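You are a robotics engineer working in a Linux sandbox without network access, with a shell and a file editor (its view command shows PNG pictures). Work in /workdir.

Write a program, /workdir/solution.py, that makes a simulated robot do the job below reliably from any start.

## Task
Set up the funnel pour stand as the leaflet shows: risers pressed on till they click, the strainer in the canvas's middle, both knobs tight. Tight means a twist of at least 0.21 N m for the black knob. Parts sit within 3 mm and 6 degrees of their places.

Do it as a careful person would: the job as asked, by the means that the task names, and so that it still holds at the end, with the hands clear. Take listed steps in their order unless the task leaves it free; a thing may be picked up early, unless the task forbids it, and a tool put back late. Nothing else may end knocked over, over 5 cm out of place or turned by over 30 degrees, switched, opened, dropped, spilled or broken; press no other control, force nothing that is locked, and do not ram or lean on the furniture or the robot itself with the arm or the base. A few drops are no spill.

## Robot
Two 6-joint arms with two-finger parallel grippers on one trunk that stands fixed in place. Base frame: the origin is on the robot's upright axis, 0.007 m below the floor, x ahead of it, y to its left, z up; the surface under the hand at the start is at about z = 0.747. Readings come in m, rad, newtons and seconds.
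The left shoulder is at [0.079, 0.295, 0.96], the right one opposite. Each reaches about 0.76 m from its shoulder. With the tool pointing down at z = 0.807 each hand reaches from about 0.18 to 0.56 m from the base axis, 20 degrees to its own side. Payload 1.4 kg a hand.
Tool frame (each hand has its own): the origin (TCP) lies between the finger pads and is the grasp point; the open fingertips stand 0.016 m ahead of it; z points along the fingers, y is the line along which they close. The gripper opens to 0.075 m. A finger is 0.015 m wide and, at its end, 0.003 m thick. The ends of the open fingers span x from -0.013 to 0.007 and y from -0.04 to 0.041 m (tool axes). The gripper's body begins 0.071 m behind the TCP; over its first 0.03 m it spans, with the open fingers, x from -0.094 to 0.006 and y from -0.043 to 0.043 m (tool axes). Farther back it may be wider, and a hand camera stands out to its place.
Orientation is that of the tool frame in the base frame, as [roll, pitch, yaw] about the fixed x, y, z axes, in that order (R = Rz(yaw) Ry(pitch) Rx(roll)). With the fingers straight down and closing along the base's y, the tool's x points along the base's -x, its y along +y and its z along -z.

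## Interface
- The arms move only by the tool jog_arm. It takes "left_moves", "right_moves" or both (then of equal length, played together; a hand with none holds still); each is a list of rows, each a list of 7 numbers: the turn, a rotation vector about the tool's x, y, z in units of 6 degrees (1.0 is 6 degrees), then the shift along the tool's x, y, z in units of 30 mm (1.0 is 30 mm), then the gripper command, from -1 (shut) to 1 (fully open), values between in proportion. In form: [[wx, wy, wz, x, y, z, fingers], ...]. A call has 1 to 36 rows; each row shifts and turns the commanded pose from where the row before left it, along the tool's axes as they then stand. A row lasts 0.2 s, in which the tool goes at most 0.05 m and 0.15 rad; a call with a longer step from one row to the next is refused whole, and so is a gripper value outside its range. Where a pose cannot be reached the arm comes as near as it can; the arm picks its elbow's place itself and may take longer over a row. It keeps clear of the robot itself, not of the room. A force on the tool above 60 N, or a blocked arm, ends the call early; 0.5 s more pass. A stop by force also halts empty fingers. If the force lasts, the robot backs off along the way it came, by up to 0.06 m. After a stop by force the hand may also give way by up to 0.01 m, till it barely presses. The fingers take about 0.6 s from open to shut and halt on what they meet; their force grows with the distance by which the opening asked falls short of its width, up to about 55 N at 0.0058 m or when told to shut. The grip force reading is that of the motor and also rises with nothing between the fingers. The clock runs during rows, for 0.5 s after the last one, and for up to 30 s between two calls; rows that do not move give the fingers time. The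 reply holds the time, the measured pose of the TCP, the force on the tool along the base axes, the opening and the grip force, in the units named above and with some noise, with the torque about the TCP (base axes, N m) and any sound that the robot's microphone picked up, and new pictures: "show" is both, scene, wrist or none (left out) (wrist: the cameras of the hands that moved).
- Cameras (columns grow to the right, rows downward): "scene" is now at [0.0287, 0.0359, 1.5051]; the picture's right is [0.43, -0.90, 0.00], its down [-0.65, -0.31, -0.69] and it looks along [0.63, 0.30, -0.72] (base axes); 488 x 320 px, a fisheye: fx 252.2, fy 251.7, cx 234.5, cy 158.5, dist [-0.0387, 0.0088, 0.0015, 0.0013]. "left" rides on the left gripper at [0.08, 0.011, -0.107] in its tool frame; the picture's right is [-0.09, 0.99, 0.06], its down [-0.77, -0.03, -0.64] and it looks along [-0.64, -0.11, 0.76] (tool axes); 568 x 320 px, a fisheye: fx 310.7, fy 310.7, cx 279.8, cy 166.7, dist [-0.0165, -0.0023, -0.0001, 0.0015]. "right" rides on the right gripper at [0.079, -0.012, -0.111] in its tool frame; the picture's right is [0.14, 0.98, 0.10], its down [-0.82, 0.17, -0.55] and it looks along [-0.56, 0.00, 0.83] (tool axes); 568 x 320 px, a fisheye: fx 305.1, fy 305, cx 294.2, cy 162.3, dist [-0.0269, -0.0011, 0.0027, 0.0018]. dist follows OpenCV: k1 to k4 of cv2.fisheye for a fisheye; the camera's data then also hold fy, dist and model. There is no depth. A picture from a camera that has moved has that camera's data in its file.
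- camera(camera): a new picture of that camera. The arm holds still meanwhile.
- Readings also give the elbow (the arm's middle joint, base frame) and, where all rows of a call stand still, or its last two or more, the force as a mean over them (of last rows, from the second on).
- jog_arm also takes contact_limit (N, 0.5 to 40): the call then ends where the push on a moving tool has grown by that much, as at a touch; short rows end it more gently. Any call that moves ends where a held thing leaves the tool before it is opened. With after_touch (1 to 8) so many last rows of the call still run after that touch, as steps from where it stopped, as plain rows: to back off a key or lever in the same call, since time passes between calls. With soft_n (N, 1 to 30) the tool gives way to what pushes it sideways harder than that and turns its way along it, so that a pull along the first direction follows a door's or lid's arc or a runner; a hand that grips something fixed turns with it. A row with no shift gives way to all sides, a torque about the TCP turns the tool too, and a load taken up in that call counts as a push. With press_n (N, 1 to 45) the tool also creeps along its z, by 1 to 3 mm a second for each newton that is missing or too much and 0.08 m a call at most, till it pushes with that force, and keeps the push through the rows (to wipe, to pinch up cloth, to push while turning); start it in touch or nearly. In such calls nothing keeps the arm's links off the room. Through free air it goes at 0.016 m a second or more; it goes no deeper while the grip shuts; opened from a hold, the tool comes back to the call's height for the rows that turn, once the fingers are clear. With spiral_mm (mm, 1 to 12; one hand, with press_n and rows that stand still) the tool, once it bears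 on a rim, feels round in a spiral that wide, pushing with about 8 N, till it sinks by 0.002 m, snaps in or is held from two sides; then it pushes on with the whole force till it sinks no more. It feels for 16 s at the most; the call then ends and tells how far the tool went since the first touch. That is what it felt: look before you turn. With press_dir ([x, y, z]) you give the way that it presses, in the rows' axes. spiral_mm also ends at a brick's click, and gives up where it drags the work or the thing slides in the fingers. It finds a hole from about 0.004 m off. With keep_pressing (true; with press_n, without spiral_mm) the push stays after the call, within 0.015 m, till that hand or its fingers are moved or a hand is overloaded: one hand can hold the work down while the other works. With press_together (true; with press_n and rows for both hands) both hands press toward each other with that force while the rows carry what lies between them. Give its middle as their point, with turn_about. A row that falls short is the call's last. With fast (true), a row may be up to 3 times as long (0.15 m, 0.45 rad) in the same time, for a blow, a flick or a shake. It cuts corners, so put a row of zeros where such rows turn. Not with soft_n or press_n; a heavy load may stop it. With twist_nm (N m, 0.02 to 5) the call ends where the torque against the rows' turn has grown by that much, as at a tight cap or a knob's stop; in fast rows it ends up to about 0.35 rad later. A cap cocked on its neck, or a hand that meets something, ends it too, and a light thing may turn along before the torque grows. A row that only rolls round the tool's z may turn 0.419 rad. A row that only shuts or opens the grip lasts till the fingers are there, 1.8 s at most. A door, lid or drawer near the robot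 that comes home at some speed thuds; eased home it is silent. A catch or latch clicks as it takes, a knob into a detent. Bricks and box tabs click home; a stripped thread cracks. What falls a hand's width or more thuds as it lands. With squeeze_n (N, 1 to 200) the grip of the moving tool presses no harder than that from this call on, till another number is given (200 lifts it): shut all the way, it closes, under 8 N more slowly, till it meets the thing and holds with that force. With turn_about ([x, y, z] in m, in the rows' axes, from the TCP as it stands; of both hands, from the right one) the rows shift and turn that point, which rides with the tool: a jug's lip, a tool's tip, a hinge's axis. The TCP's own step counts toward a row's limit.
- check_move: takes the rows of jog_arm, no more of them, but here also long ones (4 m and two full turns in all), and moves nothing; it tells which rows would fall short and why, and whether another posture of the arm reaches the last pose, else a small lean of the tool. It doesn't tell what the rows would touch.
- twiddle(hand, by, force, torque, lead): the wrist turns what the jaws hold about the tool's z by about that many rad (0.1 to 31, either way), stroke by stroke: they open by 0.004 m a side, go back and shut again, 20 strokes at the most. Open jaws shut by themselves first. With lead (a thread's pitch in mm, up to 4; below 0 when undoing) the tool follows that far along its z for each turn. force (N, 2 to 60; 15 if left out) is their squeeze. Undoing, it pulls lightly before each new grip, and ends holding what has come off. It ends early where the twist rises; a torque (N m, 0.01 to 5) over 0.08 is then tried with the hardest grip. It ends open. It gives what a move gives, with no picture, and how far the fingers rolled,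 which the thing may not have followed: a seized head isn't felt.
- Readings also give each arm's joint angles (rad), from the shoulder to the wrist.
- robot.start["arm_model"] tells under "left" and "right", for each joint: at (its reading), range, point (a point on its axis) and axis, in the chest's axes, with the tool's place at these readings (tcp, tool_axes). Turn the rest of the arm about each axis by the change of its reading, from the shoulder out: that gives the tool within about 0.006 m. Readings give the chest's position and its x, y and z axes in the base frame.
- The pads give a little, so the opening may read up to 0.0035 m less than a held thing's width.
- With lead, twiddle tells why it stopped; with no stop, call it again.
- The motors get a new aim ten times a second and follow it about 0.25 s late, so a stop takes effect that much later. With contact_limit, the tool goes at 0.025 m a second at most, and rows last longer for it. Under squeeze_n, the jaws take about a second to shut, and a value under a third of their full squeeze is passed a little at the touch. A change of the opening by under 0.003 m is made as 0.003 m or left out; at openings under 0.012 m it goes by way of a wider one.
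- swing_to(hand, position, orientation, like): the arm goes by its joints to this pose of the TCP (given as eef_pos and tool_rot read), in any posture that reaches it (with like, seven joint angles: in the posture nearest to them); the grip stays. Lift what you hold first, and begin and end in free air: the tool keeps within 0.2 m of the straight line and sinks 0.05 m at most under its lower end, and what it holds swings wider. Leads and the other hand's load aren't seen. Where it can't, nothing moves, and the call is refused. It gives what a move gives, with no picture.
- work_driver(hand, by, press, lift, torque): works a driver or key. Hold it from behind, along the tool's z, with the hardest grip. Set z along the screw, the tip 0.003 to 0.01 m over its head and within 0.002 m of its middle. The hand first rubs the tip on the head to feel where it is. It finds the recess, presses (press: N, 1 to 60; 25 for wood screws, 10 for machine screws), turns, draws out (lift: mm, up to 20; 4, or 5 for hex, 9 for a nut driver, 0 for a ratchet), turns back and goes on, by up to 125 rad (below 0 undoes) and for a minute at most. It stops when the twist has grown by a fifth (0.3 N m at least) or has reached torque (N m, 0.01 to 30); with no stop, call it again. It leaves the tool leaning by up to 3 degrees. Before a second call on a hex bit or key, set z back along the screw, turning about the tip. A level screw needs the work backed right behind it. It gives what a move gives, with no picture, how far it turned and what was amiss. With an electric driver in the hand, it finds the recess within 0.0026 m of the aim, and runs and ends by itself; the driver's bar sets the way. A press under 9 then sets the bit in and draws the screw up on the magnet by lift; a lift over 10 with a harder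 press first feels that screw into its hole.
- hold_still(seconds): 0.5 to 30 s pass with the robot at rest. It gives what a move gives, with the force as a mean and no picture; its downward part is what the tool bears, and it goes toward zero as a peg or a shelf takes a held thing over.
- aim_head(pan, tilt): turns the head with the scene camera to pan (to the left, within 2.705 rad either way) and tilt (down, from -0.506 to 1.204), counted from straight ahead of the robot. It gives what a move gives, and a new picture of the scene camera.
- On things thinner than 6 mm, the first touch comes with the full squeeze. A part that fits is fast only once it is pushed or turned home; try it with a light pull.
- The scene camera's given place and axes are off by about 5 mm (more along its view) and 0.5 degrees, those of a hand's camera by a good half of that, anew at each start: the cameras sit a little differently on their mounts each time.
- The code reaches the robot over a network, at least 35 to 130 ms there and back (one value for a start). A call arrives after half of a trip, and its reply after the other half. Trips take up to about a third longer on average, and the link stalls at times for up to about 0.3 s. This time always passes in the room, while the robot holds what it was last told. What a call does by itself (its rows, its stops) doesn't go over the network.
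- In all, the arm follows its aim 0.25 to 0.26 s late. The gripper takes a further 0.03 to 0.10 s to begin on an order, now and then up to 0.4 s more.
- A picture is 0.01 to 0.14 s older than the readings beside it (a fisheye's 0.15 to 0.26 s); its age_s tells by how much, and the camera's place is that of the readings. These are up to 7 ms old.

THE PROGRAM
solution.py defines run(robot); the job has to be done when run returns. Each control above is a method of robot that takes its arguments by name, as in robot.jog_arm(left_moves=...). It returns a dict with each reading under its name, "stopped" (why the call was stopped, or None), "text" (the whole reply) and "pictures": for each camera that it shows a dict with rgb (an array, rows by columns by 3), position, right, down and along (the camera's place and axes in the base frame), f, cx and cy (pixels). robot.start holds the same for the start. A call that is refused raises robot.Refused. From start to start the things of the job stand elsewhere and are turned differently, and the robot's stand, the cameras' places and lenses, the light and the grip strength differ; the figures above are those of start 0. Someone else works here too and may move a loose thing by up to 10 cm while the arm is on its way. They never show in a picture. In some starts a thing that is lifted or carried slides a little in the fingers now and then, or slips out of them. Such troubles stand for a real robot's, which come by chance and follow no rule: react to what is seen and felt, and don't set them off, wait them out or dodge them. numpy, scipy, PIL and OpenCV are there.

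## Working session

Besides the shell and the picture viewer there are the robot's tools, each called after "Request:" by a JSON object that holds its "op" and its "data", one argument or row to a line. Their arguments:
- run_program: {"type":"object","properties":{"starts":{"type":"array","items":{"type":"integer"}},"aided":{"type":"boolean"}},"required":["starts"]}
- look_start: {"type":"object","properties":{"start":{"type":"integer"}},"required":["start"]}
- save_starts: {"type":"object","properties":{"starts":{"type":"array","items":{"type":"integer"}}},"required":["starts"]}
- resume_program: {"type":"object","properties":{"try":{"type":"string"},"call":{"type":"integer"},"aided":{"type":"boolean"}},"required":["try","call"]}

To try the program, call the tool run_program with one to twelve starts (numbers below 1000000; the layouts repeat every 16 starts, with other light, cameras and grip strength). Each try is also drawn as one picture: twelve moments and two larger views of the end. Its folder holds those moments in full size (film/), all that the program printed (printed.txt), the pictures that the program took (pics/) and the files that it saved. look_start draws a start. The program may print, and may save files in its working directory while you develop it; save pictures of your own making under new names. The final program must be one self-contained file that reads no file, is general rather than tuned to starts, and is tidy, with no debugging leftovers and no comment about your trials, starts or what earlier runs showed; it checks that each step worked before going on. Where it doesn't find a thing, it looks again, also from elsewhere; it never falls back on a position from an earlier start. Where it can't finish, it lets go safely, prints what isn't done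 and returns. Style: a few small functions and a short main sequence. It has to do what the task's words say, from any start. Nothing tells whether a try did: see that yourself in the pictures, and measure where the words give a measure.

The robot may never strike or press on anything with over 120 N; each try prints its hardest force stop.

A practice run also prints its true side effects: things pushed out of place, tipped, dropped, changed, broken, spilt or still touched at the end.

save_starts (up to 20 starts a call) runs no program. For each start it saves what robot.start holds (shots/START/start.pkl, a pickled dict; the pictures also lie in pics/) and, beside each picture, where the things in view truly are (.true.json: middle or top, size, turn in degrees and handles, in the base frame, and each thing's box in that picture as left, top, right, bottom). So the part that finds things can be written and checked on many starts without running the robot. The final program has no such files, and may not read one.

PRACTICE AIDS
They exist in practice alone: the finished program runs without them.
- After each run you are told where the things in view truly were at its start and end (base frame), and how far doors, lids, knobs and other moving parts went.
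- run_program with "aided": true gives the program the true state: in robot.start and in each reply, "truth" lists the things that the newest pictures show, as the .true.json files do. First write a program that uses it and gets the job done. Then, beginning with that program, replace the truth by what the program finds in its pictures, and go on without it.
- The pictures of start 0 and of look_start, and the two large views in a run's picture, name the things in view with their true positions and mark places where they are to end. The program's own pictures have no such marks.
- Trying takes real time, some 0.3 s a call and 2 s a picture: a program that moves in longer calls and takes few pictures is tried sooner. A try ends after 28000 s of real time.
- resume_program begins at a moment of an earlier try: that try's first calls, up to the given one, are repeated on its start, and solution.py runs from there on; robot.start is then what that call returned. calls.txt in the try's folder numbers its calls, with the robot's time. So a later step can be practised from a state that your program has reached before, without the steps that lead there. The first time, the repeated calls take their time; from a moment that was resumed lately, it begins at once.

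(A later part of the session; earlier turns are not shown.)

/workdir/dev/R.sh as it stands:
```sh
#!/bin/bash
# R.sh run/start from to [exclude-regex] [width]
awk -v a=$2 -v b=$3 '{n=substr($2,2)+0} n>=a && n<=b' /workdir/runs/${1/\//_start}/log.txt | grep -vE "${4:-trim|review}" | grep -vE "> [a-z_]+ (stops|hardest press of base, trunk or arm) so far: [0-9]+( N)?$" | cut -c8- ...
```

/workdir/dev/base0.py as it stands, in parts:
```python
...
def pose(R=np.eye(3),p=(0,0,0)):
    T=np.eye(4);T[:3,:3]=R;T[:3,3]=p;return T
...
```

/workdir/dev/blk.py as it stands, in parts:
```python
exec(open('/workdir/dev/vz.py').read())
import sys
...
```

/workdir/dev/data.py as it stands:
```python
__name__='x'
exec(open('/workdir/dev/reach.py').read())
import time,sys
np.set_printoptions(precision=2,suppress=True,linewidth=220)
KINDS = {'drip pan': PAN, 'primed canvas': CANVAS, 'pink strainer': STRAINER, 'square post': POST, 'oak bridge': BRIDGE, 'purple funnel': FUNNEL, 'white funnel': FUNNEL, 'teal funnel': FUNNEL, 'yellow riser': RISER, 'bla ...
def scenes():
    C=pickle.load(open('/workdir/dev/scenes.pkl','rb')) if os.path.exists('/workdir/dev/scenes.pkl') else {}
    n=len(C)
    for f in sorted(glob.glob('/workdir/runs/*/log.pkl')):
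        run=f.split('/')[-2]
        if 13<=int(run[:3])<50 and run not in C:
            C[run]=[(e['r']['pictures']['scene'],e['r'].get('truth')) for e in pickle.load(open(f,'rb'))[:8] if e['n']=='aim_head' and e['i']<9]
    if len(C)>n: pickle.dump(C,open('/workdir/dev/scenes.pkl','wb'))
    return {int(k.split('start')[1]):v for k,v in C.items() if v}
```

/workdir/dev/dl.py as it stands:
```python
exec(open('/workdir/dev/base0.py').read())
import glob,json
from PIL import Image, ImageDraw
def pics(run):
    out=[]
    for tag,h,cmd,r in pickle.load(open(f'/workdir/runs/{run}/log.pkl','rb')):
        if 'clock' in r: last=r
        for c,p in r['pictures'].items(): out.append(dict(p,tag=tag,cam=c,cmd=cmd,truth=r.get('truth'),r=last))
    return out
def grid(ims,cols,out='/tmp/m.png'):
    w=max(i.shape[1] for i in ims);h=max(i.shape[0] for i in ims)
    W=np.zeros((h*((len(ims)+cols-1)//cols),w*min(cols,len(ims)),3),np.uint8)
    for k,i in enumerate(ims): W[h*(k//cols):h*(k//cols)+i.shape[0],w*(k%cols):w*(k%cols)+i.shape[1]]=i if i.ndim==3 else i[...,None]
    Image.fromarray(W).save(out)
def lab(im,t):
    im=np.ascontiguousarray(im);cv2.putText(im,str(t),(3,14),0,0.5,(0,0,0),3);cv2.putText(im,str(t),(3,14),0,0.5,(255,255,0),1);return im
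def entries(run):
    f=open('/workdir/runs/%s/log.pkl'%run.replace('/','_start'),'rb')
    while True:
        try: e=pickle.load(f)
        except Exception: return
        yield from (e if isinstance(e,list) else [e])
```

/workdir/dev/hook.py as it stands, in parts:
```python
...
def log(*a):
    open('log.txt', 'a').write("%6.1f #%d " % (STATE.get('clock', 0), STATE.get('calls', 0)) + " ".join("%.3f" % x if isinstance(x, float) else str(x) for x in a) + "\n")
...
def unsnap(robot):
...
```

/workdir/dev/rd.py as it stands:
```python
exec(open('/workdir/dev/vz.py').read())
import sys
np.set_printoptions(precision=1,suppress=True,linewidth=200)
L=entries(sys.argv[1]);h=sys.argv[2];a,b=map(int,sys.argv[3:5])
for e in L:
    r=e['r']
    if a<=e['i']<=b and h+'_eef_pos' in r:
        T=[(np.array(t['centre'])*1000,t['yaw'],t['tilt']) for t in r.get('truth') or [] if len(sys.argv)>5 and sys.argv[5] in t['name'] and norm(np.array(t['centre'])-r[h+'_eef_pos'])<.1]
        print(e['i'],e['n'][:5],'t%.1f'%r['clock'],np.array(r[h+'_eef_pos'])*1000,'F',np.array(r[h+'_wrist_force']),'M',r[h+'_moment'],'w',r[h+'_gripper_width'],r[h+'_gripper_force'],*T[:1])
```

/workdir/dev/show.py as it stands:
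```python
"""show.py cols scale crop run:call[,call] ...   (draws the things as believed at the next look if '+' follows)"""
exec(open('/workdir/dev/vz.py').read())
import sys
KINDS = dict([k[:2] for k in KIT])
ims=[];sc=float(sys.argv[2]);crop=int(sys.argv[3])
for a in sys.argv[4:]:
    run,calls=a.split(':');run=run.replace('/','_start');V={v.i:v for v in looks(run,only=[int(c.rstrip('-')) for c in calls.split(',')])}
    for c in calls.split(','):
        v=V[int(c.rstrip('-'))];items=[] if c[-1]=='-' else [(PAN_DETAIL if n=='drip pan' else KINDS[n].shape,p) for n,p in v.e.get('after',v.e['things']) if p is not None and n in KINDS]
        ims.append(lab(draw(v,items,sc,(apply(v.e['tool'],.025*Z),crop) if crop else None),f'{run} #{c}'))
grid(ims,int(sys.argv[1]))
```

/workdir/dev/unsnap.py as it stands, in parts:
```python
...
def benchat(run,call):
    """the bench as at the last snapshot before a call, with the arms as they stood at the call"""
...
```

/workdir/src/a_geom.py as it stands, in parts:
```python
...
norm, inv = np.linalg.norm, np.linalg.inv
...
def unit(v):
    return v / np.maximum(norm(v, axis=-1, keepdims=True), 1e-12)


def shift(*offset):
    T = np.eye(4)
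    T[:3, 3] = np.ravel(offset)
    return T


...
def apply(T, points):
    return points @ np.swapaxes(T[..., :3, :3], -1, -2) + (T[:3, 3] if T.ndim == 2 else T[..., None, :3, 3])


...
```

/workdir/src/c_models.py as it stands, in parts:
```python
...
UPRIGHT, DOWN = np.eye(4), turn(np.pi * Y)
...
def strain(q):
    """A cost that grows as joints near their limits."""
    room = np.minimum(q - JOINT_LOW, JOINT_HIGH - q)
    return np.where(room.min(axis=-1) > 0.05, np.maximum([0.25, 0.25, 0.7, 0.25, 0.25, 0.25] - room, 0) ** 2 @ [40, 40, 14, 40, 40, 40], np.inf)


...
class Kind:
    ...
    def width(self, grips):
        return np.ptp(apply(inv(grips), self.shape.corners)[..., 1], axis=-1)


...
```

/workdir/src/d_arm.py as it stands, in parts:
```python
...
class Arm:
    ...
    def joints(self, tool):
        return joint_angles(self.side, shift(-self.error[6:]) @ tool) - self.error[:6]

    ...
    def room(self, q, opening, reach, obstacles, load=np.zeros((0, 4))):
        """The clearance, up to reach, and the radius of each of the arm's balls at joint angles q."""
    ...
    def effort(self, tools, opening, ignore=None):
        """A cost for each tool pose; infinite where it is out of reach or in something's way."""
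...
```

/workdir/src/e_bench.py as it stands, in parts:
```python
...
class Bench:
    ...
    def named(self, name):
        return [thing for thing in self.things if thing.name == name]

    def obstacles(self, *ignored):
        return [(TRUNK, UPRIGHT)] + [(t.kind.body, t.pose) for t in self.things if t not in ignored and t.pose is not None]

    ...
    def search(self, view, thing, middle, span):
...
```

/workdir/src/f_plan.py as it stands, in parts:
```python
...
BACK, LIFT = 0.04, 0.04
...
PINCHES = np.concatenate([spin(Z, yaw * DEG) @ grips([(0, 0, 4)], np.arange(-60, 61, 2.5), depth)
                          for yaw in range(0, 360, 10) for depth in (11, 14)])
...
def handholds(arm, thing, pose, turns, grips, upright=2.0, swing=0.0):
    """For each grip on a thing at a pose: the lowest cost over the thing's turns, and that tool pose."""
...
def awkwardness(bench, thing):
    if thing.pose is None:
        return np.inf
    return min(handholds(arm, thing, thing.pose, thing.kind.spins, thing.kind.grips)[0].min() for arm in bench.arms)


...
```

```bash
cd /workdir; dev/R.sh 055/1 747 960 "review|trim|cross|anchor|hold |side|line|watch" 200; python3 dev/show.py 3 1 0 055/1:882,885,890,895,901,883
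```

```text
#749 locate post 0.580 (([2.6, 7.8, 0.3]), ([-0.1, -1. , 0. ]))
#749 plan post take [inf 0.] put [0. 4.2] total 8.170 spot 38 arm 1 grip 61 0.003 [0. -0. -1.] [-0. -0. -1.] [0.4 0.2 0.8]
#755 refit post 0.591 [-6.3 -11. -3.2 -0.5 5.9 1. ]
#758 refit post 0.547 [-0.5 -1.5 -0.5 -2.7 -0.2 4.5]
#766 table 0.636 -3.019
#767 at grasp [0.3 0.5 -0.7 -5.5 -14.3 -5.6]
#768 gripped 0.019 0.019
#770 plan post take [inf 0.] put [0. 4.2] total 8.167 spot 38 arm 1 grip 171 0.000 [0. -0. -1.] [0. 0. -1.] [0.4 0.2 0.8]
#787 locate post 0.537 (([-0.1, 1.5, 2.6]), ([-0.5, -0.9, 0. ]))
#787 plan post take [0.8 0. ] put [0. 4.2] total 2.353 spot 0 arm 0 grip 143 1.484 [0.3 0.5 -0.8] [-0.1 0.8 -0.6] [0.5 -0.1 0.9]
#792 refit post 0.520 [4.6 -0.2 4.8 5.6 -2.9 3.5]
#795 refit post 0.520 [-2.4 -0.2 1.1 0.1 0.2 7.2]
#802 table 0.059 5.314
#802 at grasp [-0.5 -0.1 -1.4 1.7 19.6 -1.4]
#803 gripped 0.019 0.019
#805 plan post take [0. inf] put [0. 4.2] total 0.837 spot 0 arm 0 grip 171 0.000 [0.3 0.5 -0.8] [-0.1 0.8 -0.6] [0.5 -0.1 0.9]
#805 SNAP holding post
#831 corner [-1. -1. 0.] 19.521 TRUE [122.5 -1.8 33. ] tilt 10 yaw -0 ERR [-2.3 -0. -3.7]
#876 felt [0 0 0] [-5.4 1.4 19.5 -3.8 26.2 -5. ] TRUE [123.8 1.1 32. ] tilt 2 yaw -0 ERR [-2.3 0.6 -4.1]
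#905 SETBACK post the post doesn't get over its place
#914 stand 0.555 0.555 [2. -2.5 0.7 2.3 -1.3 -8.5] False
#915 plan post take [0. inf] put [0. 4.] total 0.797 spot 0 arm 0 grip 171 0.000 [-0.4 -0.9 -0.3] [-0.1 0.8 -0.6] [0.5 -0.1 0.9]
#915 SNAP holding post
#946 SETBACK post the post doesn't get over its place
#950 TIGHT 6.672 (5, 7, np.float64(0.0008461502437826802), np.int64(49), 88)
#951 > jog_arm the right forearm leant on something, up to 38 N | hardest press of base, trunk or arm so far: 35 N
```

View /tmp/m.png

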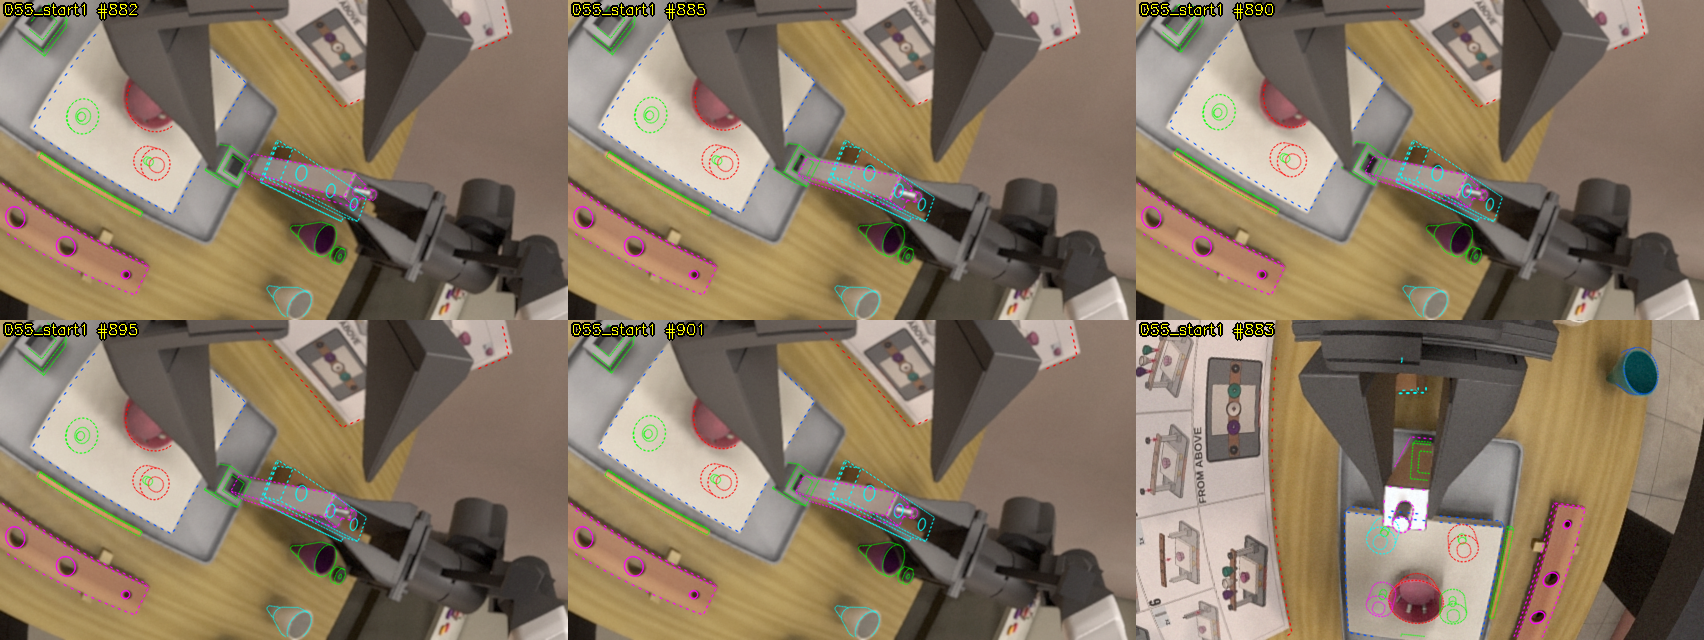

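```bash
cd /workdir; cat dev/unsnap.py dev/why.py; dev/R.sh 055/13 722 726
```

```text
exec(open('/workdir/dev/simbase.py').read())
import re
def benchat(run,call):
    """the bench as at the last snapshot before a call, with the arms as they stood at the call"""
    d='/workdir/runs/'+run.replace('/','_start');n=max(int(f.split('snap')[1][:-4]) for f in glob.glob(d+'/snap*.pkl') if int(f.split('snap')[1][:-4])<=call)
    S=pickle.load(open(f'{d}/snap{n}.pkl','rb'));b=Bench(Fake(0));b.things += [Thing('support', k, WOOD) for k in (REST, TRESTLE)]
    for t, x in zip(b.things, S['things']): t.pose, t.placed, t.origin = (*x[1:], None)[:3]
    b.table,b.top,b.head_error=S['table'],S['top'],S['off']
    for a,dd in zip(b.arms,S['arms']): a.__dict__.update(dd); a.held = a.held and b.things[a.held]
    return b
exec(open('/workdir/dev/simbase.py').read())
def why(b,th,pose):
    K=th.kind;o=[]
    for arm in b.arms:
        T=(pose@K.spins[:,None]@K.grips);op=np.broadcast_to(np.minimum(K.width(K.grips)+K.spare,OPEN),T.shape[:2]).ravel();T=T.reshape(-1,4,4)
        ok=np.isfinite(strain(arm.joints(T)))&(T[:,2,2]<.01);ok2=ok&np.isfinite(strain(arm.joints(T@shift(-BACK*Z))))&np.isfinite(strain(arm.joints(shift(LIFT*Z)@T)))
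        if not ok.any(): continue
        r,rad=arm.room(arm.joints(T[ok]),op[ok],.03,th);k=(r/np.minimum(.002+1.2*rad,.02)).min(1).argmax();j=(r[k]/np.minimum(.002+1.2*rad,.02)).argmin();who='table/trunk'
        for t in b.things:
            if t is th: continue
            p,t.pose=t.pose,None
            if arm.room(arm.joints(T[ok][k:k+1]),op[ok][k:k+1],.03,th)[0][0,j]>r[k,j]+1e-6: who=t.name
            t.pose=p
        o.append(f'{arm.name[0]} n={ok.sum()}/{ok2.sum()} cost {handholds(arm,th,pose[None],K.spins,K.grips)[0].min():.0f} room {r[k,j]*1e3:.0f} ball {j} {who} z{T[ok][k][:3,2]}')
    return o
if len(sys.argv)>2:
  for s in map(int,sys.argv[2:]):
    b=mkbench(s)
    for name,seat in seats(b):
        th=[t for t in b.named(name) if not t.placed][0]
        if name==sys.argv[1]: print(s,'take',why(b,th,th.pose),'put',why(b,th,b.pan.pose@seat))
        th.pose=b.pan.pose@seat;th.placed=True
#722 anchor 0.583 [-0.8 -1.6 -0.6 -11.7 6.5 -5.9]
#722 check post 0.442 0.450 1.435 [-0.9 0.7 0.4 3.1 0.4 18.8] TRUE [-124. 1. 8.] tilt 0 yaw 180 ERR [-0.3 -2. -0.7]
#722 DONE post TRUE [-124. 1. 8.] tilt 0 yaw 180 ERR [-1. -1. 0.5]
#722 SNAP post
#725 locate post 0.632 (([-2.9, 2.1, 0.4]), ([0., -1., -0.]))
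#725 rake inf 0 [0.9 -0.2 -0.3] [-0.2 -1. -0. ] [-1.3 0.6 3.1 -0.8 0.3 0.3]
#725 SETBACK post no hand reaches the post
```

View /workdir/runs/055_start13/film.png

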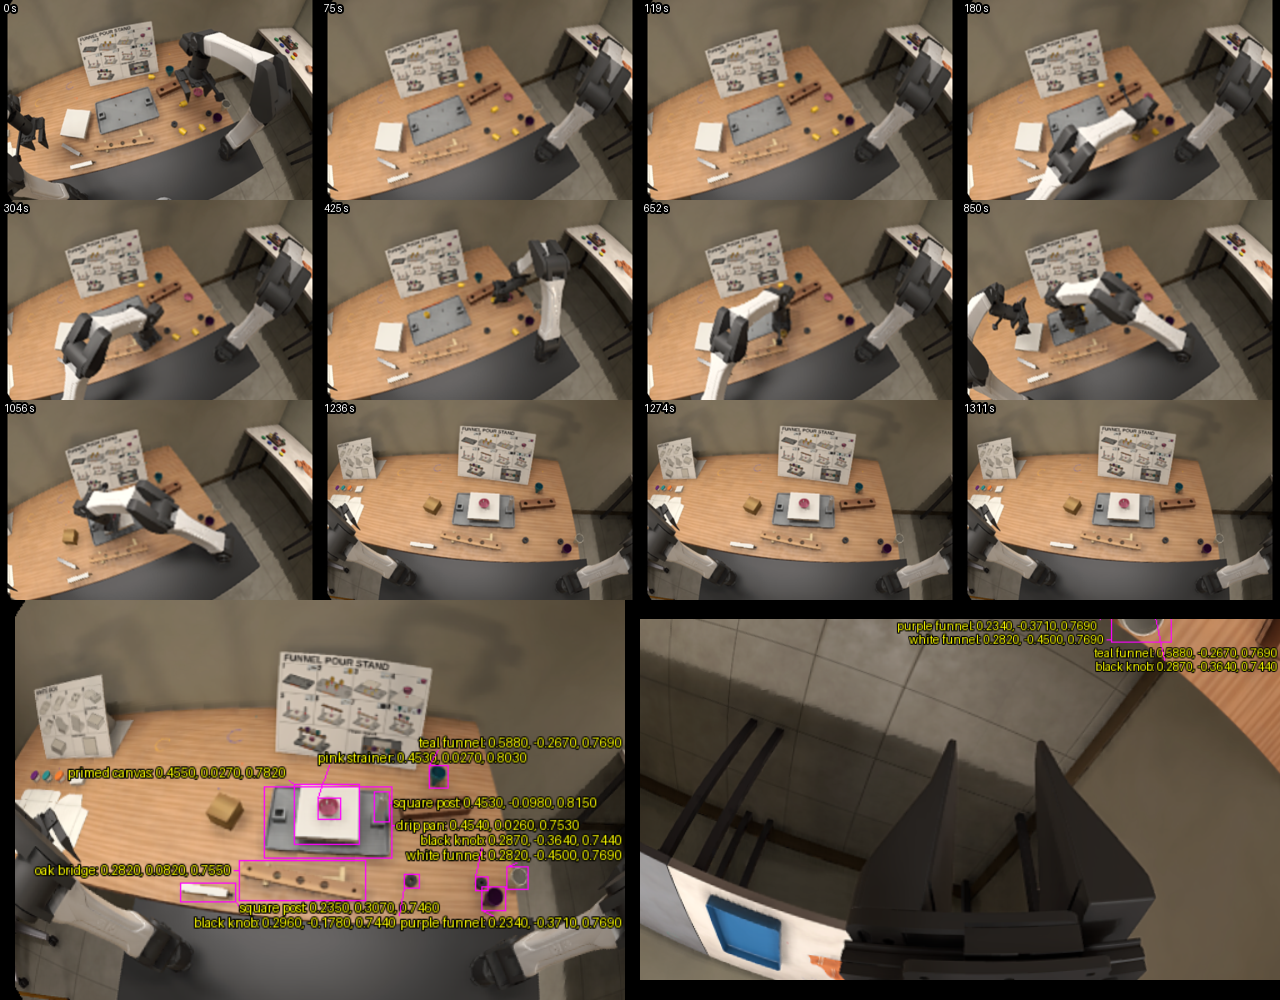

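```bash
cd /workdir; cat > /tmp/t.py <<'EOF'
exec(open('/workdir/dev/unsnap.py').read())
np.set_printoptions(precision=2,suppress=True,linewidth=200)
for run,call in (('055/13',725),('055/1',1158)):
    b=benchat(run,call);th=[t for t in b.named('post') if not t.placed][0];K=th.kind
    print(run,th.centre,th.pose[:3,2],b.table,awkwardness(b,th),b.arms[1].error)
    for arm in b.arms:
        T=(th.pose@K.spins[:,None]@K.grips).reshape(-1,4,4);q=arm.joints(T);s=strain(q);ok=np.isfinite(s)&(T[:,2,2]<.01)&(abs(T[:,2,1])<.3)
        s2=strain(arm.joints(T@shift(-BACK*Z)));s3=strain(arm.joints(shift(LIFT*Z)@T))
        for i in np.flatnonzero(ok)[np.argsort((s+.4*np.minimum(s2,99)+.4*np.minimum(s3,99))[ok])][:4]:
            r,rad=arm.room(q[i:i+1],.036,.03,b.obstacles(th));j=(r[0]/np.minimum(.002+1.2*rad,.02)).argmin()
            print(arm.name,q[i],s[i].round(1),s2[i].round(1),s3[i].round(1),'z',T[i][:3,2],'room',(r[0,j]*1000).round(),'ball',j,[arm.effort(M[None],.036,th)[0].round(1) for M in (T[i],T[i]@shift(-BACK*Z),shift(LIFT*Z)@T[i])])
    places = apply(th.pose, np.outer([0.012, 0.065, 0.115], Z))
    tips = np.concatenate([inv(th.pose) @ shift(place) @ PINCHES for place in places]);w=K.width(tips)
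    cost = np.minimum(*(handholds(arm, th, th.pose, UPRIGHT[None], tips)[0] for arm in b.arms));print(w.min(),(w<w.min()+.012).sum(),cost[w<w.min()+.012].min(),cost.min())
EOF
python3 /tmp/t.py; cat dev/simbase.py dev/sim.py
```

```text
055/13 [0.23 0.31 0.75] [-0. -1. -0.] 0.7367123581444808 inf [ 0.01  0.   -0.    0.01  0.04 -0.08 -0.   -0.    0.  ]
right [ 1.21  1.21  1.5  -0.86  1.25 -0.09] 0.0 0.0 0.0 z [ 0.    0.97 -0.26] room -54.0 ball 22 [np.float64(inf), np.float64(inf), np.float64(inf)]
right [ 1.21  1.26  1.52 -1.01  1.24 -0.06] 0.0 0.0 0.0 z [ 0.    0.99 -0.17] room -67.0 ball 22 [np.float64(inf), np.float64(inf), np.float64(inf)]
right [ 1.23  1.15  1.42 -0.53  1.29 -0.15] 0.0 0.0 0.0 z [ 0.    0.91 -0.42] room -28.0 ball 22 [np.float64(inf), np.float64(inf), np.float64(inf)]
right [ 1.22  1.18  1.47 -0.7   1.27 -0.12] 0.0 0.0 0.0 z [ 0.    0.94 -0.34] room -42.0 ball 22 [np.float64(inf), np.float64(inf), np.float64(inf)]
left [ 0.75  1.23  2.02  0.97  2.29 -0.27] 0.0 0.0 0.0 z [ 0.    0.94 -0.34] room -53.0 ball 40 [np.float64(inf), np.float64(inf), np.float64(inf)]
left [ 0.74  1.13  2.1   0.87  2.26 -0.34] 0.0 0.0 0.0 z [ 0.    0.91 -0.42] room -44.0 ball 40 [np.float64(inf), np.float64(inf), np.float64(inf)]
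left [ 0.73  1.04  2.18  0.78  2.23 -0.42] 0.0 0.0 0.0 z [ 0.    0.87 -0.5 ] room -35.0 ball 40 [np.float64(inf), np.float64(inf), np.float64(inf)]
left [ 0.75  1.32  1.94  1.08  2.31 -0.18] 0.0 0.0 0.0 z [ 0.    0.97 -0.26] room -62.0 ball 40 [np.float64(inf), np.float64(inf), np.float64(inf)]
0.01963897870804033 588 inf 0.03038449397558396
055/1 [0.22 0.21 0.75] [ 0.03 -1.   -0.  ] 0.7373643202879195 inf [-0.02  0.01  0.    0.06  0.01  0.03  0.01  0.   -0.  ]
right [ 1.1   0.97  2.01 -0.96  1.12 -0.08] 0.0 0.0 0.0 z [-0.03  0.94 -0.34] room -42.0 ball 22 [np.float64(inf), np.float64(inf), np.float64(inf)]
right [ 1.09  1.04  2.03 -1.13  1.1  -0.04] 0.0 0.0 0.0 z [-0.03  0.97 -0.26] room -54.0 ball 22 [np.float64(inf), np.float64(inf), np.float64(inf)]
right [ 1.13  0.89  1.93 -0.61  1.18 -0.15] 0.0 0.0 0.0 z [-0.03  0.87 -0.5 ] room -15.0 ball 22 [np.float64(inf), np.float64(inf), np.float64(inf)]
right [ 1.11  0.93  1.98 -0.78  1.15 -0.11] 0.0 0.0 0.0 z [-0.03  0.91 -0.42] room -28.0 ball 22 [np.float64(inf), np.float64(inf), np.float64(inf)]
left [ 0.97  0.73  2.18  0.7   1.89 -0.52] 0.0 0.0 0.0 z [-0.02  0.58 -0.82] room -11.0 ball 10 [np.float64(inf), np.float64(inf), np.float64(inf)]
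left [ 0.92  0.57  2.32  0.55  1.82 -0.61] 0.0 0.0 0.0 z [-0.01  0.42 -0.91] room -6.0 ball 15 [np.float64(inf), np.float64(inf), np.float64(inf)]
left [ 0.95  0.64  2.25  0.62  1.85 -0.57] 0.0 0.0 0.0 z [-0.02  0.5  -0.86] room -6.0 ball 15 [np.float64(inf), np.float64(inf), np.float64(inf)]
left [ 1.04  1.14  1.79  1.12  2.   -0.3 ] 0.0 0.0 0.0 z [-0.03  0.87 -0.5 ] room -35.0 ball 40 [np.float64(inf), np.float64(inf), np.float64(inf)]
0.023143707495376375 588 inf 0.04740798576013283
exec(open('/workdir/dev/data.py').read())
class Fake:
    def __init__(s,k): s.start=pickle.load(open(f'/workdir/shots/{k}/start.pkl','rb'))
SC=scenes()
def mkbench(s):
    b=Bench(Fake(s));T={(t['name'],tuple(t['centre'])):t for p,tt in SC[s] for t in tt}
    for t in T.values():
        c=[th for th in b.things if th.name in t['name'] and th.pose is None]
        if c:c[0].pose=true_pose(t,c[0].kind)
    b.table=b.pan.pose[2,3];b.pan.placed=True;D=dict(pickle.load(open(f'/workdir/dev/det{s}.pkl','rb')))
    for th in b.things:
        if th.pose is None: th.pose=shift(gap(D['drip pan'],b.pan.pose)[:3])@D[th.name];th.pose[2,3]=b.table
    for name, kind in ("canvas", REST), ("bridge", TRESTLE):
        part, = b.named(name);b.things.append(Thing("support", kind, None));b.things[-1].pose = part.pose @ inv(part.kind.rests[0])
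    H=ConvexHull([t.centre[:2] for t in b.things]).equations;g=np.mgrid[.2:.7:.02,-.6:.6:.02,1:2].reshape(3,-1).T
    g=g[(g@H.T).max(1)<0]*[1,1,b.table];b.top=g[BRIDGE.shape.distance(apply(inv(part.pose),g))>.045,:2]
    return b
def seats(b):
    far = lambda seats: sorted(seats, key=lambda s: -(b.pan.pose @ s)[0, 3])
    return [('riser', s) for s in far([shift(x * .042, y * .042, .0085) for x in (1, -1) for y in (1, -1)])]+[(n,shift(x*MM,0,z*MM)) for n,x,z in [('canvas',0,38.5),('strainer',0,55.5),('post',125,8.5),('post',-125,8.5),('bridge',0,134.5),('knob',125,144.5),('knob',-125,144.5),('purple funnel',-56,119),('white funnel',0,119),('teal funnel',56,119)]]
def log(*a):
    global LAST;LAST=a
ROOM={}
exec(open('/workdir/dev/simbase.py').read())
for s in map(int,sys.argv[1:]):
    b=mkbench(s);o=f'{s}:';t0=time.time()
    for name,seat in seats(b):
        c=[t for t in b.named(name) if not t.placed]
        th=min(c, key=lambda t: awkwardness(b,t));kind=th.kind
        goal=b.pan.pose@seat;o+=' '+name[:2]+':'
        for k in range(6):
            th.badly_held=awkwardness(b,th)>20;o+='P'*int(th.badly_held)
            try: arm,grip,grasp,nxt,last=plan(b,th,goal)
            except Trouble:
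                o+=f'FAIL{th.centre[:2]}';break
            o+=arm.name[0].upper()+('%.0f'%LAST[7]);th.pose=nxt
            if not last and kind is RISER and nxt[2,2]>.8: th.pose=shift(*nxt[:2,3],b.table)
            if last:o+='/%d'%(np.arccos(-LAST[16][2])/DEG+.5);break
        th.pose=goal;th.placed=True
    print(o,'%.0fs'%(time.time()-t0),flush=True)
```

```bash
cd /workdir; sed -i 's/np.argsort((s+.4\*np.minimum(s2,99)+.4\*np.minimum(s3,99))\[ok\])\]\[:4\]/np.argsort(T[ok,2,2])][:12:2]/' /tmp/t.py; cat >> /tmp/t.py <<'EOF'
    for t in b.things:
        if t.pose is not None and norm(t.centre-th.centre)<.25: print(t.name,t.centre,t.placed)
EOF
python3 /tmp/t.py | grep -v ^right
```

```text
055/13 [0.23 0.31 0.75] [-0. -1. -0.] 0.7367123581444808 inf [ 0.01  0.   -0.    0.01  0.04 -0.08 -0.   -0.    0.  ]
left [ 0.14  0.15  2.76  0.23  1.54 -1.34] 2.3 1.7 1.7 z [-0.  0. -1.] room -0.0 ball 9 [np.float64(inf), np.float64(7.0), np.float64(7.0)]
left [ 0.39  0.19  2.71  0.24  1.54 -1.09] 1.7 1.3 1.3 z [-0.  0. -1.] room -0.0 ball 9 [np.float64(inf), np.float64(6.7), np.float64(6.7)]
left [-0.22  0.16  2.75  0.23  1.54  1.44] 2.2 1.6 1.6 z [-0.  0. -1.] room 0.0 ball 16 [np.float64(inf), np.float64(6.8), np.float64(6.8)]
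left [-0.    0.14  2.77  0.22  1.54 -1.49] 2.4 1.8 1.8 z [-0.  0. -1.] room 0.0 ball 9 [np.float64(inf), np.float64(7.0), np.float64(7.0)]
left [-0.56  0.23  2.64  0.26  1.54  1.1 ] 1.2 0.8 0.8 z [-0.  0. -1.] room 0.0 ball 16 [np.float64(inf), np.float64(5.6), np.float64(5.6)]
left [-0.43  0.22  2.69  0.25  1.46  1.23] 1.6 1.1 1.2 z [-0.   -0.09 -1.  ] room 0.0 ball 16 [np.float64(inf), np.float64(inf), np.float64(inf)]
0.01963897870804033 588 inf 0.03038449397558396
bridge [0.28 0.08 0.76] False
post [0.23 0.31 0.75] False
support [0.45 0.3  0.76] False
support [0.28 0.08 0.74] False
055/1 [0.22 0.21 0.75] [ 0.03 -1.   -0.  ] 0.7373643202879195 inf [-0.02  0.01  0.    0.06  0.01  0.03  0.01  0.   -0.  ]
left [ 0.72  0.21  2.64  0.22  1.57 -0.87] 1.2 0.8 0.8 z [-0.  0. -1.] room -7.0 ball 15 [np.float64(inf), np.float64(5.9), np.float64(5.9)]
left [ 0.87  0.3   2.5   0.27  1.56 -0.72] 0.3 0.2 0.2 z [-0.  0. -1.] room -5.0 ball 15 [np.float64(inf), np.float64(5.2), np.float64(5.2)]
left [0.43 0.11 2.78 0.18 1.57 1.99] 3.9 3.2 3.2 z [-0.  0. -1.] room -9.0 ball 10 [np.float64(inf), np.float64(8.3), np.float64(8.3)]
left [ 0.62  0.16  2.71  0.2   1.57 -0.97] 1.7 1.2 1.3 z [-0.  0. -1.] room -8.0 ball 15 [np.float64(inf), np.float64(6.3), np.float64(6.4)]
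left [-0.    0.05  2.85  0.17  1.57  1.55] 3.4 2.6 2.6 z [-0.  0. -1.] room -11.0 ball 10 [np.float64(inf), np.float64(7.5), np.float64(7.5)]
left [0.19 0.09 2.85 0.12 1.48 1.75] 3.4 2.6 2.6 z [ 0.   -0.08 -1.  ] room -10.0 ball 10 [np.float64(inf), np.float64(inf), np.float64(inf)]
0.023143707495376375 588 inf 0.04740798576013283
bridge [0.29 0.03 0.76] False
post [0.22 0.21 0.75] False
support [0.29 0.03 0.75] False
```

```bash
cd /workdir; dev/R.sh 055/1 1162 1204 "review" 150 | awk 'NR%4==1'; echo; dev/R.sh 055/1 826 876 "review" 150 | awk 'NR<12 || NR%6==1'; python3 dev/rd.py 055/1 right 830 840 post | sed 's/M \[[^]]*\]//; s/array//' | cut -c1-170
```

```text
#1163 trim (1, 1, 1) [-20.9 3. -23.8 5.3 25.9 2.3] [-2.9 0.2 -2.8] [1.4 -0.7 1.6 -1.4 1.2 1.4]
#1167 trim (0, 1, 0) [1.8 -0.3 -3.9 -4. -36.3 2.3] [1.4 -0.1 -0.6] [1.4 1.6 -0.1 -2.2 -0.9 -0.8]
#1171 trim (0, 1, 0) [1.6 -0.1 -3.9 -4. -26.6 -1.2] [1.8 -0.2 0.6] [0.8 1. -0. -1.7 1. -1.2]
#1175 trim (0, 1, 0) [-2. 0.4 -4. -1.4 2. 1.9] [2.5 -0.4 0.7] [0.7 0.7 0.1 -1.3 1. 1.3]
#1179 trim (0, 1, 0) [1.8 -0.3 -3.9 -9.3 -43.6 1.9] [-2. 0.3 -0.9] [0.7 1.9 -0.3 -1.9 1. -1.1]
#1183 trim (0, 1, 1) [-4.4 0.7 -3.9 -6.1 -23.5 2.6] [-4.4 0.8 -3.9] [0.7 -1.4 7.5 -9.8 1. 1.7]
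#1187 trim (0, 1, 0) [-4.7 0.7 -3.9 -5. -17.7 -0.4] [-3.3 0.3 -2.2] [0.7 -0.9 5.4 -8.4 -1.1 -0.5]
#1191 trim (1, 1, 1) [-2.1 0.5 -3.9 -6. -36.5 4.6] [-2.3 0.3 -3.9] [-1.2 -2.1 7.7 -11.4 1.3 2.7]
#1195 trim (0, 1, 1) [-3.4 0. -3.9 -8.6 -26.9 5.2] [-3.4 0.1 -4. ] [-1.1 -2.2 7.5 -10.6 -1.6 2.2]
#1199 trim (1, 1, 1) [-0.2 0.4 -3.9 -4.6 -41.6 -0.4] [-0.2 0.2 -3.8] [-1.1 -2.1 7.4 -11.8 1.2 2. ]
#1203 trim (1, 1, 1) [-1.2 0.3 -3.9 -7.6 -48. 1.4] [-0.7 0. -4.1] [-0.9 -2.1 8.7 -13.7 1.5 1.4]

#826 trim (0, 1, 0) [0.3 -1.7 -3.9 -16.5 -7.4 1.8] [0.2 -0.7 0.1] [1.6 1.2 0. -1. 2.4 -1.3]
#827 trim (0, 1, 0) [0.2 -0.7 -3.9 -10.9 -7.7 -0.7] [1.8 0. 0.7] [1.6 1.1 0. -1.6 2.4 -1. ]
#828 trim (0, 1, 0) [1.8 0. -3.8 -7.1 -14.4 -3.5] [-0.7 -0.1 -3. ] [1.6 1.4 0. -1.9 2.4 1.1]
#829 trim (0, 1, 0) [-0.7 -0.1 -3.9 -7.4 -6.2 -3.2] [-0.7 -0.1 -3.8] [1.6 1.8 0. -2.4 2.4 1.2]
#830 trim (0, 1, 0) [-0.7 -0.1 -3.9 -7.2 -6.9 -2.7] [-1.3 -0.6 -3. ] [1.5 2. 0.2 -2.7 2.6 1.1]
#831 trim (0, 1, 0) [-1.3 -0.6 -3.9 -9.1 -8.2 -1.7] [-1.6 -2.3 -3.6] [1.5 2.3 0.1 -2.4 3.4 1. ]
#831 corner [-1. -1. 0.] 19.521 TRUE [122.5 -1.8 33. ] tilt 10 yaw -0 ERR [-2.3 -0. -3.7]
#837 trim (0, 0, 0) [-0.9 -5.7 -4.2 -25.9 -2.2 2.1] [-0.7 -5.7 -4.2] [-2.6 1.5 -0.1 -2.9 5.1 1.2]
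#838 trim (0, 0, 0) [-0.7 -5.7 -4.2 -25.7 -4.5 3.8] [-0.6 -5.7 -4.2] [-2.6 1.5 -0. -3.1 6. 1.3]
#839 trim (0, 0, 0) [-0.6 -5.7 -4.2 -25.6 -4.8 4.1] [-0.7 -5.7 -4.3] [-2.6 1.5 -0. -3.3 6. 1.5]
#840 trim (0, 0, 0) [-0.7 -5.7 -4.2 -25.6 -4.6 4.1] [-0.5 -5.6 -4.2] [-2.6 1.5 -0. -3.4 6. 1.2]
#842 trim (0, 0, 0) [-0.6 -5.6 -4.2 -25.3 -6.9 6. ] [-0.6 -5.6 -4.2] [-2.6 1.5 0. -3.7 6. -1.3]
#848 trim (0, 0, 0) [-0.8 -5.6 -4.2 -25.4 -6.2 5.7] [-0.8 -5.6 -4.2] [-2.6 1.5 0. -4.2 6. 1.2]
#854 trim (0, 0, 0) [-1.1 -5.5 -4.2 -25.4 -5.4 5.9] [-0.8 -5.5 -4.1] [-2.6 1.5 -0. -4.2 5.9 -1.5]
#860 trim (0, 0, 0) [-1.1 -5.5 -4.2 -25.6 -4.2 4.7] [-1.1 -5.5 -4.2] [-2.6 1.5 0. -4.1 5.9 -1.7]
#866 trim (0, 0, 0) [-1.1 -5.5 -4.2 -25.8 -3. 3.4] [-1. -5.5 -4.3] [-2.6 1.5 0. -4.3 5.9 1.5]
#872 trim (0, 0, 0) [-1.1 -5.5 -4.2 -25.5 -4.7 5. ] [-1.3 -5.5 -4.2] [-2.6 1.4 0.1 -4.2 5.9 1.4]
830 jog_a t1456.0 [ 464.3 -136.1  886.2] F [-8.1 -0.8  5.1]  w 0.0192 52.8 (([ 460., -134.,  842.]), 96.0, 10)
831 jog_a t1457.4 [ 464.8 -135.7  885.9] F [-7.4 -0.5  5.6]  w 0.0192 53.6 (([ 460., -133.,  842.]), 96.0, 10)
832 jog_a t1460.4 [ 461.9 -135.3  885.8] F [ 8.7 -3.1 -0.4]  w 0.0192 52.2 (([ 459., -134.,  842.]), 95.0, 12)
833 jog_a t1462.6 [ 456.6 -129.5  884.8] F [ 6.2 -1.8 -1.5]  w 0.0192 53.1 (([ 453., -128.,  841.]), 95.0, 11)
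834 jog_a t1465.0 [ 464.3 -135.3  885.3] F [-7.5  2.5  0.1]  w 0.0192 52.9 (([ 457., -130.,  841.]), 96.0, 7)
835 jog_a t1467.2 [ 473. -142.  886.] F [-8.4  3.1  0.2]  w 0.0192 53.1 (([ 462., -134.,  841.]), 96.0, 2)
836 jog_a t1469.2 [ 474.7 -143.1  885.5] F [-7.3  3.9  2.5]  w 0.0192 53.4 (([ 463., -134.,  841.]), 96.0, 2)
837 jog_a t1470.6 [ 474.9 -143.1  885.2] F [-4.5  1.3  2.3]  w 0.0192 52.6 (([ 463., -134.,  841.]), 96.0, 2)
838 jog_a t1472.0 [ 474.9 -143.2  885. ] F [-5.8  2.9  3.7]  w 0.0192 53.0 (([ 463., -134.,  841.]), 96.0, 2)
839 jog_a t1473.4 [ 474.9 -143.3  885. ] F [-8.3  2.8  3.5]  w 0.0192 52.4 (([ 463., -134.,  841.]), 96.0, 2)
840 jog_a t1474.8 [ 475.2 -143.2  885. ] F [-6.3  2.4  3.9]  w 0.0192 53.1 (([ 463., -134.,  841.]), 96.0, 2)
```

```bash
cd /workdir; cat > /tmp/t.py <<'EOF'
exec(open('/workdir/dev/vz.py').read())
import re,sys
np.set_printoptions(precision=1,suppress=True,linewidth=200)
for run in ['055/%d'%s for s in (1,3,5,7,8,9,11,12,13)]:
    L=open('/workdir/runs/%s/log.txt'%run.replace('/','_start')).read().split('\n')
    E={e['i']:{k:e[k] for k in ('pose','tool','held','hold')} for e in entries(run) if 'pose' in e}
    side=None;o=[]
    for l in L:
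        m=re.search(r'#(\d+) (side|corner|felt|DONE post|SNAP holding post|line)(.*)',l)
        if not m: continue
        n=int(m.group(1))
        if m.group(2)=='side': side=n
        if m.group(2).startswith('SNAP'): lines=0
        if m.group(2)=='line': lines=globals().get('lines',0)+1
        if m.group(2)=='corner':
            a,h=E[side+1],E[side];foot=(a['tool']@a['hold'])[:3,3];s=unit(foot-h['pose'][:3,3])
            print(run,n,'lines',lines,'s.y %.2f s.z %.2f'%(abs(s@a['tool'][:3,1]),s[2]),'toolz %.2f'%a['tool'][2,2],re.sub(r'\[.*?\]','',m.group(3),1).replace('  ',' '));lines=0
EOF
python3 /tmp/t.py
```

```text
055/1 831 lines 3 s.y 0.18 s.z -0.82 toolz -0.60  19.521 TRUE [122.5 -1.8 33. ] tilt 10 yaw -0 ERR [-2.3 -0. -3.7]
055/1 1058 lines 2 s.y 0.18 s.z -0.81 toolz -0.45  20.600 TRUE [119.  -6.5 34. ] tilt 6 yaw 1 ERR [ 2.1 2.8 -3.6]
055/1 1102 lines 5 s.y 0.16 s.z -0.82 toolz -0.45  19.382 TRUE [120.2  5.5 33. ] tilt 6 yaw 1 ERR [ 1.  1. -3.7]
055/1 1137 lines 2 s.y 0.18 s.z -0.81 toolz -0.43  18.757 TRUE [127.3 -3.3 33. ] tilt 10 yaw 1 ERR [ 0.7 2.5 -4.5]
055/3 812 lines 4 s.y 0.21 s.z -0.82 toolz -0.64  13.584 TRUE [-119.1  6.9  24. ] tilt 8 yaw 179 ERR [-1.4 -2.1 -0.6]
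055/3 916 lines 2 s.y 0.15 s.z -0.70 toolz -0.68  20.735 TRUE [119.  1.1 33. ] tilt 6 yaw 0 ERR [ 0.6 -1.1 -2.5]
055/3 949 lines 3 s.y 0.15 s.z -0.70 toolz -0.69  14.275 TRUE [119.9  7.1 23. ] tilt 9 yaw 0 ERR [-1.4 -1.6 1.2]
055/5 782 lines 4 s.y 0.36 s.z -0.79 toolz -0.65  11.441 TRUE [118.2 -5.4 22. ] tilt 8 yaw 0 ERR [ 1.7 1.1 -0.9]
055/5 901 lines 3 s.y 0.07 s.z -0.78 toolz -0.26  13.465 TRUE [-120.1  6.7  26. ] tilt 7 yaw 180 ERR [-1. -1.5 -2.8]
055/7 860 lines 2 s.y 0.72 s.z -0.68 toolz -0.64  21.063 TRUE [128.6  6.6 33. ] tilt 8 yaw -91 ERR [ 0.4 0.3 -2.2]
055/7 890 lines 2 s.y 0.74 s.z -0.67 toolz -0.62  14.546 TRUE [118.2  5.5 26. ] tilt 8 yaw -91 ERR [ 1.6 1.1 -1.8]
055/7 950 lines 2 s.y 0.82 s.z -0.57 toolz -0.65  13.157 TRUE [-118.9  6.8  23. ] tilt 8 yaw -90 ERR [ 0.6 -0.8 -0.1]
055/8 661 lines 2 s.y 0.35 s.z -0.81 toolz -0.71  10.684 TRUE [119.9 -6.2 21. ] tilt 7 yaw -1 ERR [ 1.2 1.9 -0.5]
055/8 717 lines 2 s.y 0.37 s.z -0.81 toolz -0.64  14.777 TRUE [-118.  -6.  23.] tilt 7 yaw 180 ERR [-0.8 0.8 1.5]
055/9 860 lines 3 s.y 0.71 s.z -0.71 toolz -0.64  20.687 TRUE [128.2  8.  34. ] tilt 9 yaw -90 ERR [ 0.6 -1.3 -3.6]
055/9 928 lines 2 s.y 0.21 s.z -0.76 toolz -0.63  13.755 TRUE [-119.6  7.3  25. ] tilt 8 yaw -180 ERR [-1.5 -1.7 -1.4]
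055/11 751 lines 2 s.y 0.35 s.z -0.82 toolz -0.62  22.351 TRUE [119.1 -1.2 34. ] tilt 7 yaw 0 ERR [ 0.3 0.2 -1.8]
055/11 813 lines 2 s.y 0.27 s.z -0.81 toolz -0.43  13.936 TRUE [-119.8  6.3  24. ] tilt 7 yaw 179 ERR [-0.9 -1.6 -0.2]
055/12 761 lines 2 s.y 0.33 s.z -0.81 toolz -0.35  22.002 TRUE [-121.  -2.  33.] tilt 7 yaw 179 ERR [ 1.1 -1. -1.2]
055/12 839 lines 2 s.y 0.36 s.z -0.81 toolz -0.62  14.451 TRUE [120. -5. 24.] tilt 6 yaw 1 ERR [1. 0.7 0.3]
055/13 706 lines 2 s.y 0.27 s.z -0.82 toolz -0.76  13.478 TRUE [-118.  6.  22.] tilt 7 yaw 179 ERR [-2.3 -1.3 1.1]/tmp/t.py:17: DeprecationWarning: 'count' is passed as positional argument
  print(run,n,'lines',lines,'s.y %.2f s.z %.2f'%(abs(s@a['tool'][:3,1]),s[2]),'toolz %.2f'%a['tool'][2,2],re.sub(r'\[.*?\]','',m.group(3),1).replace('  ',' '));lines=0
```

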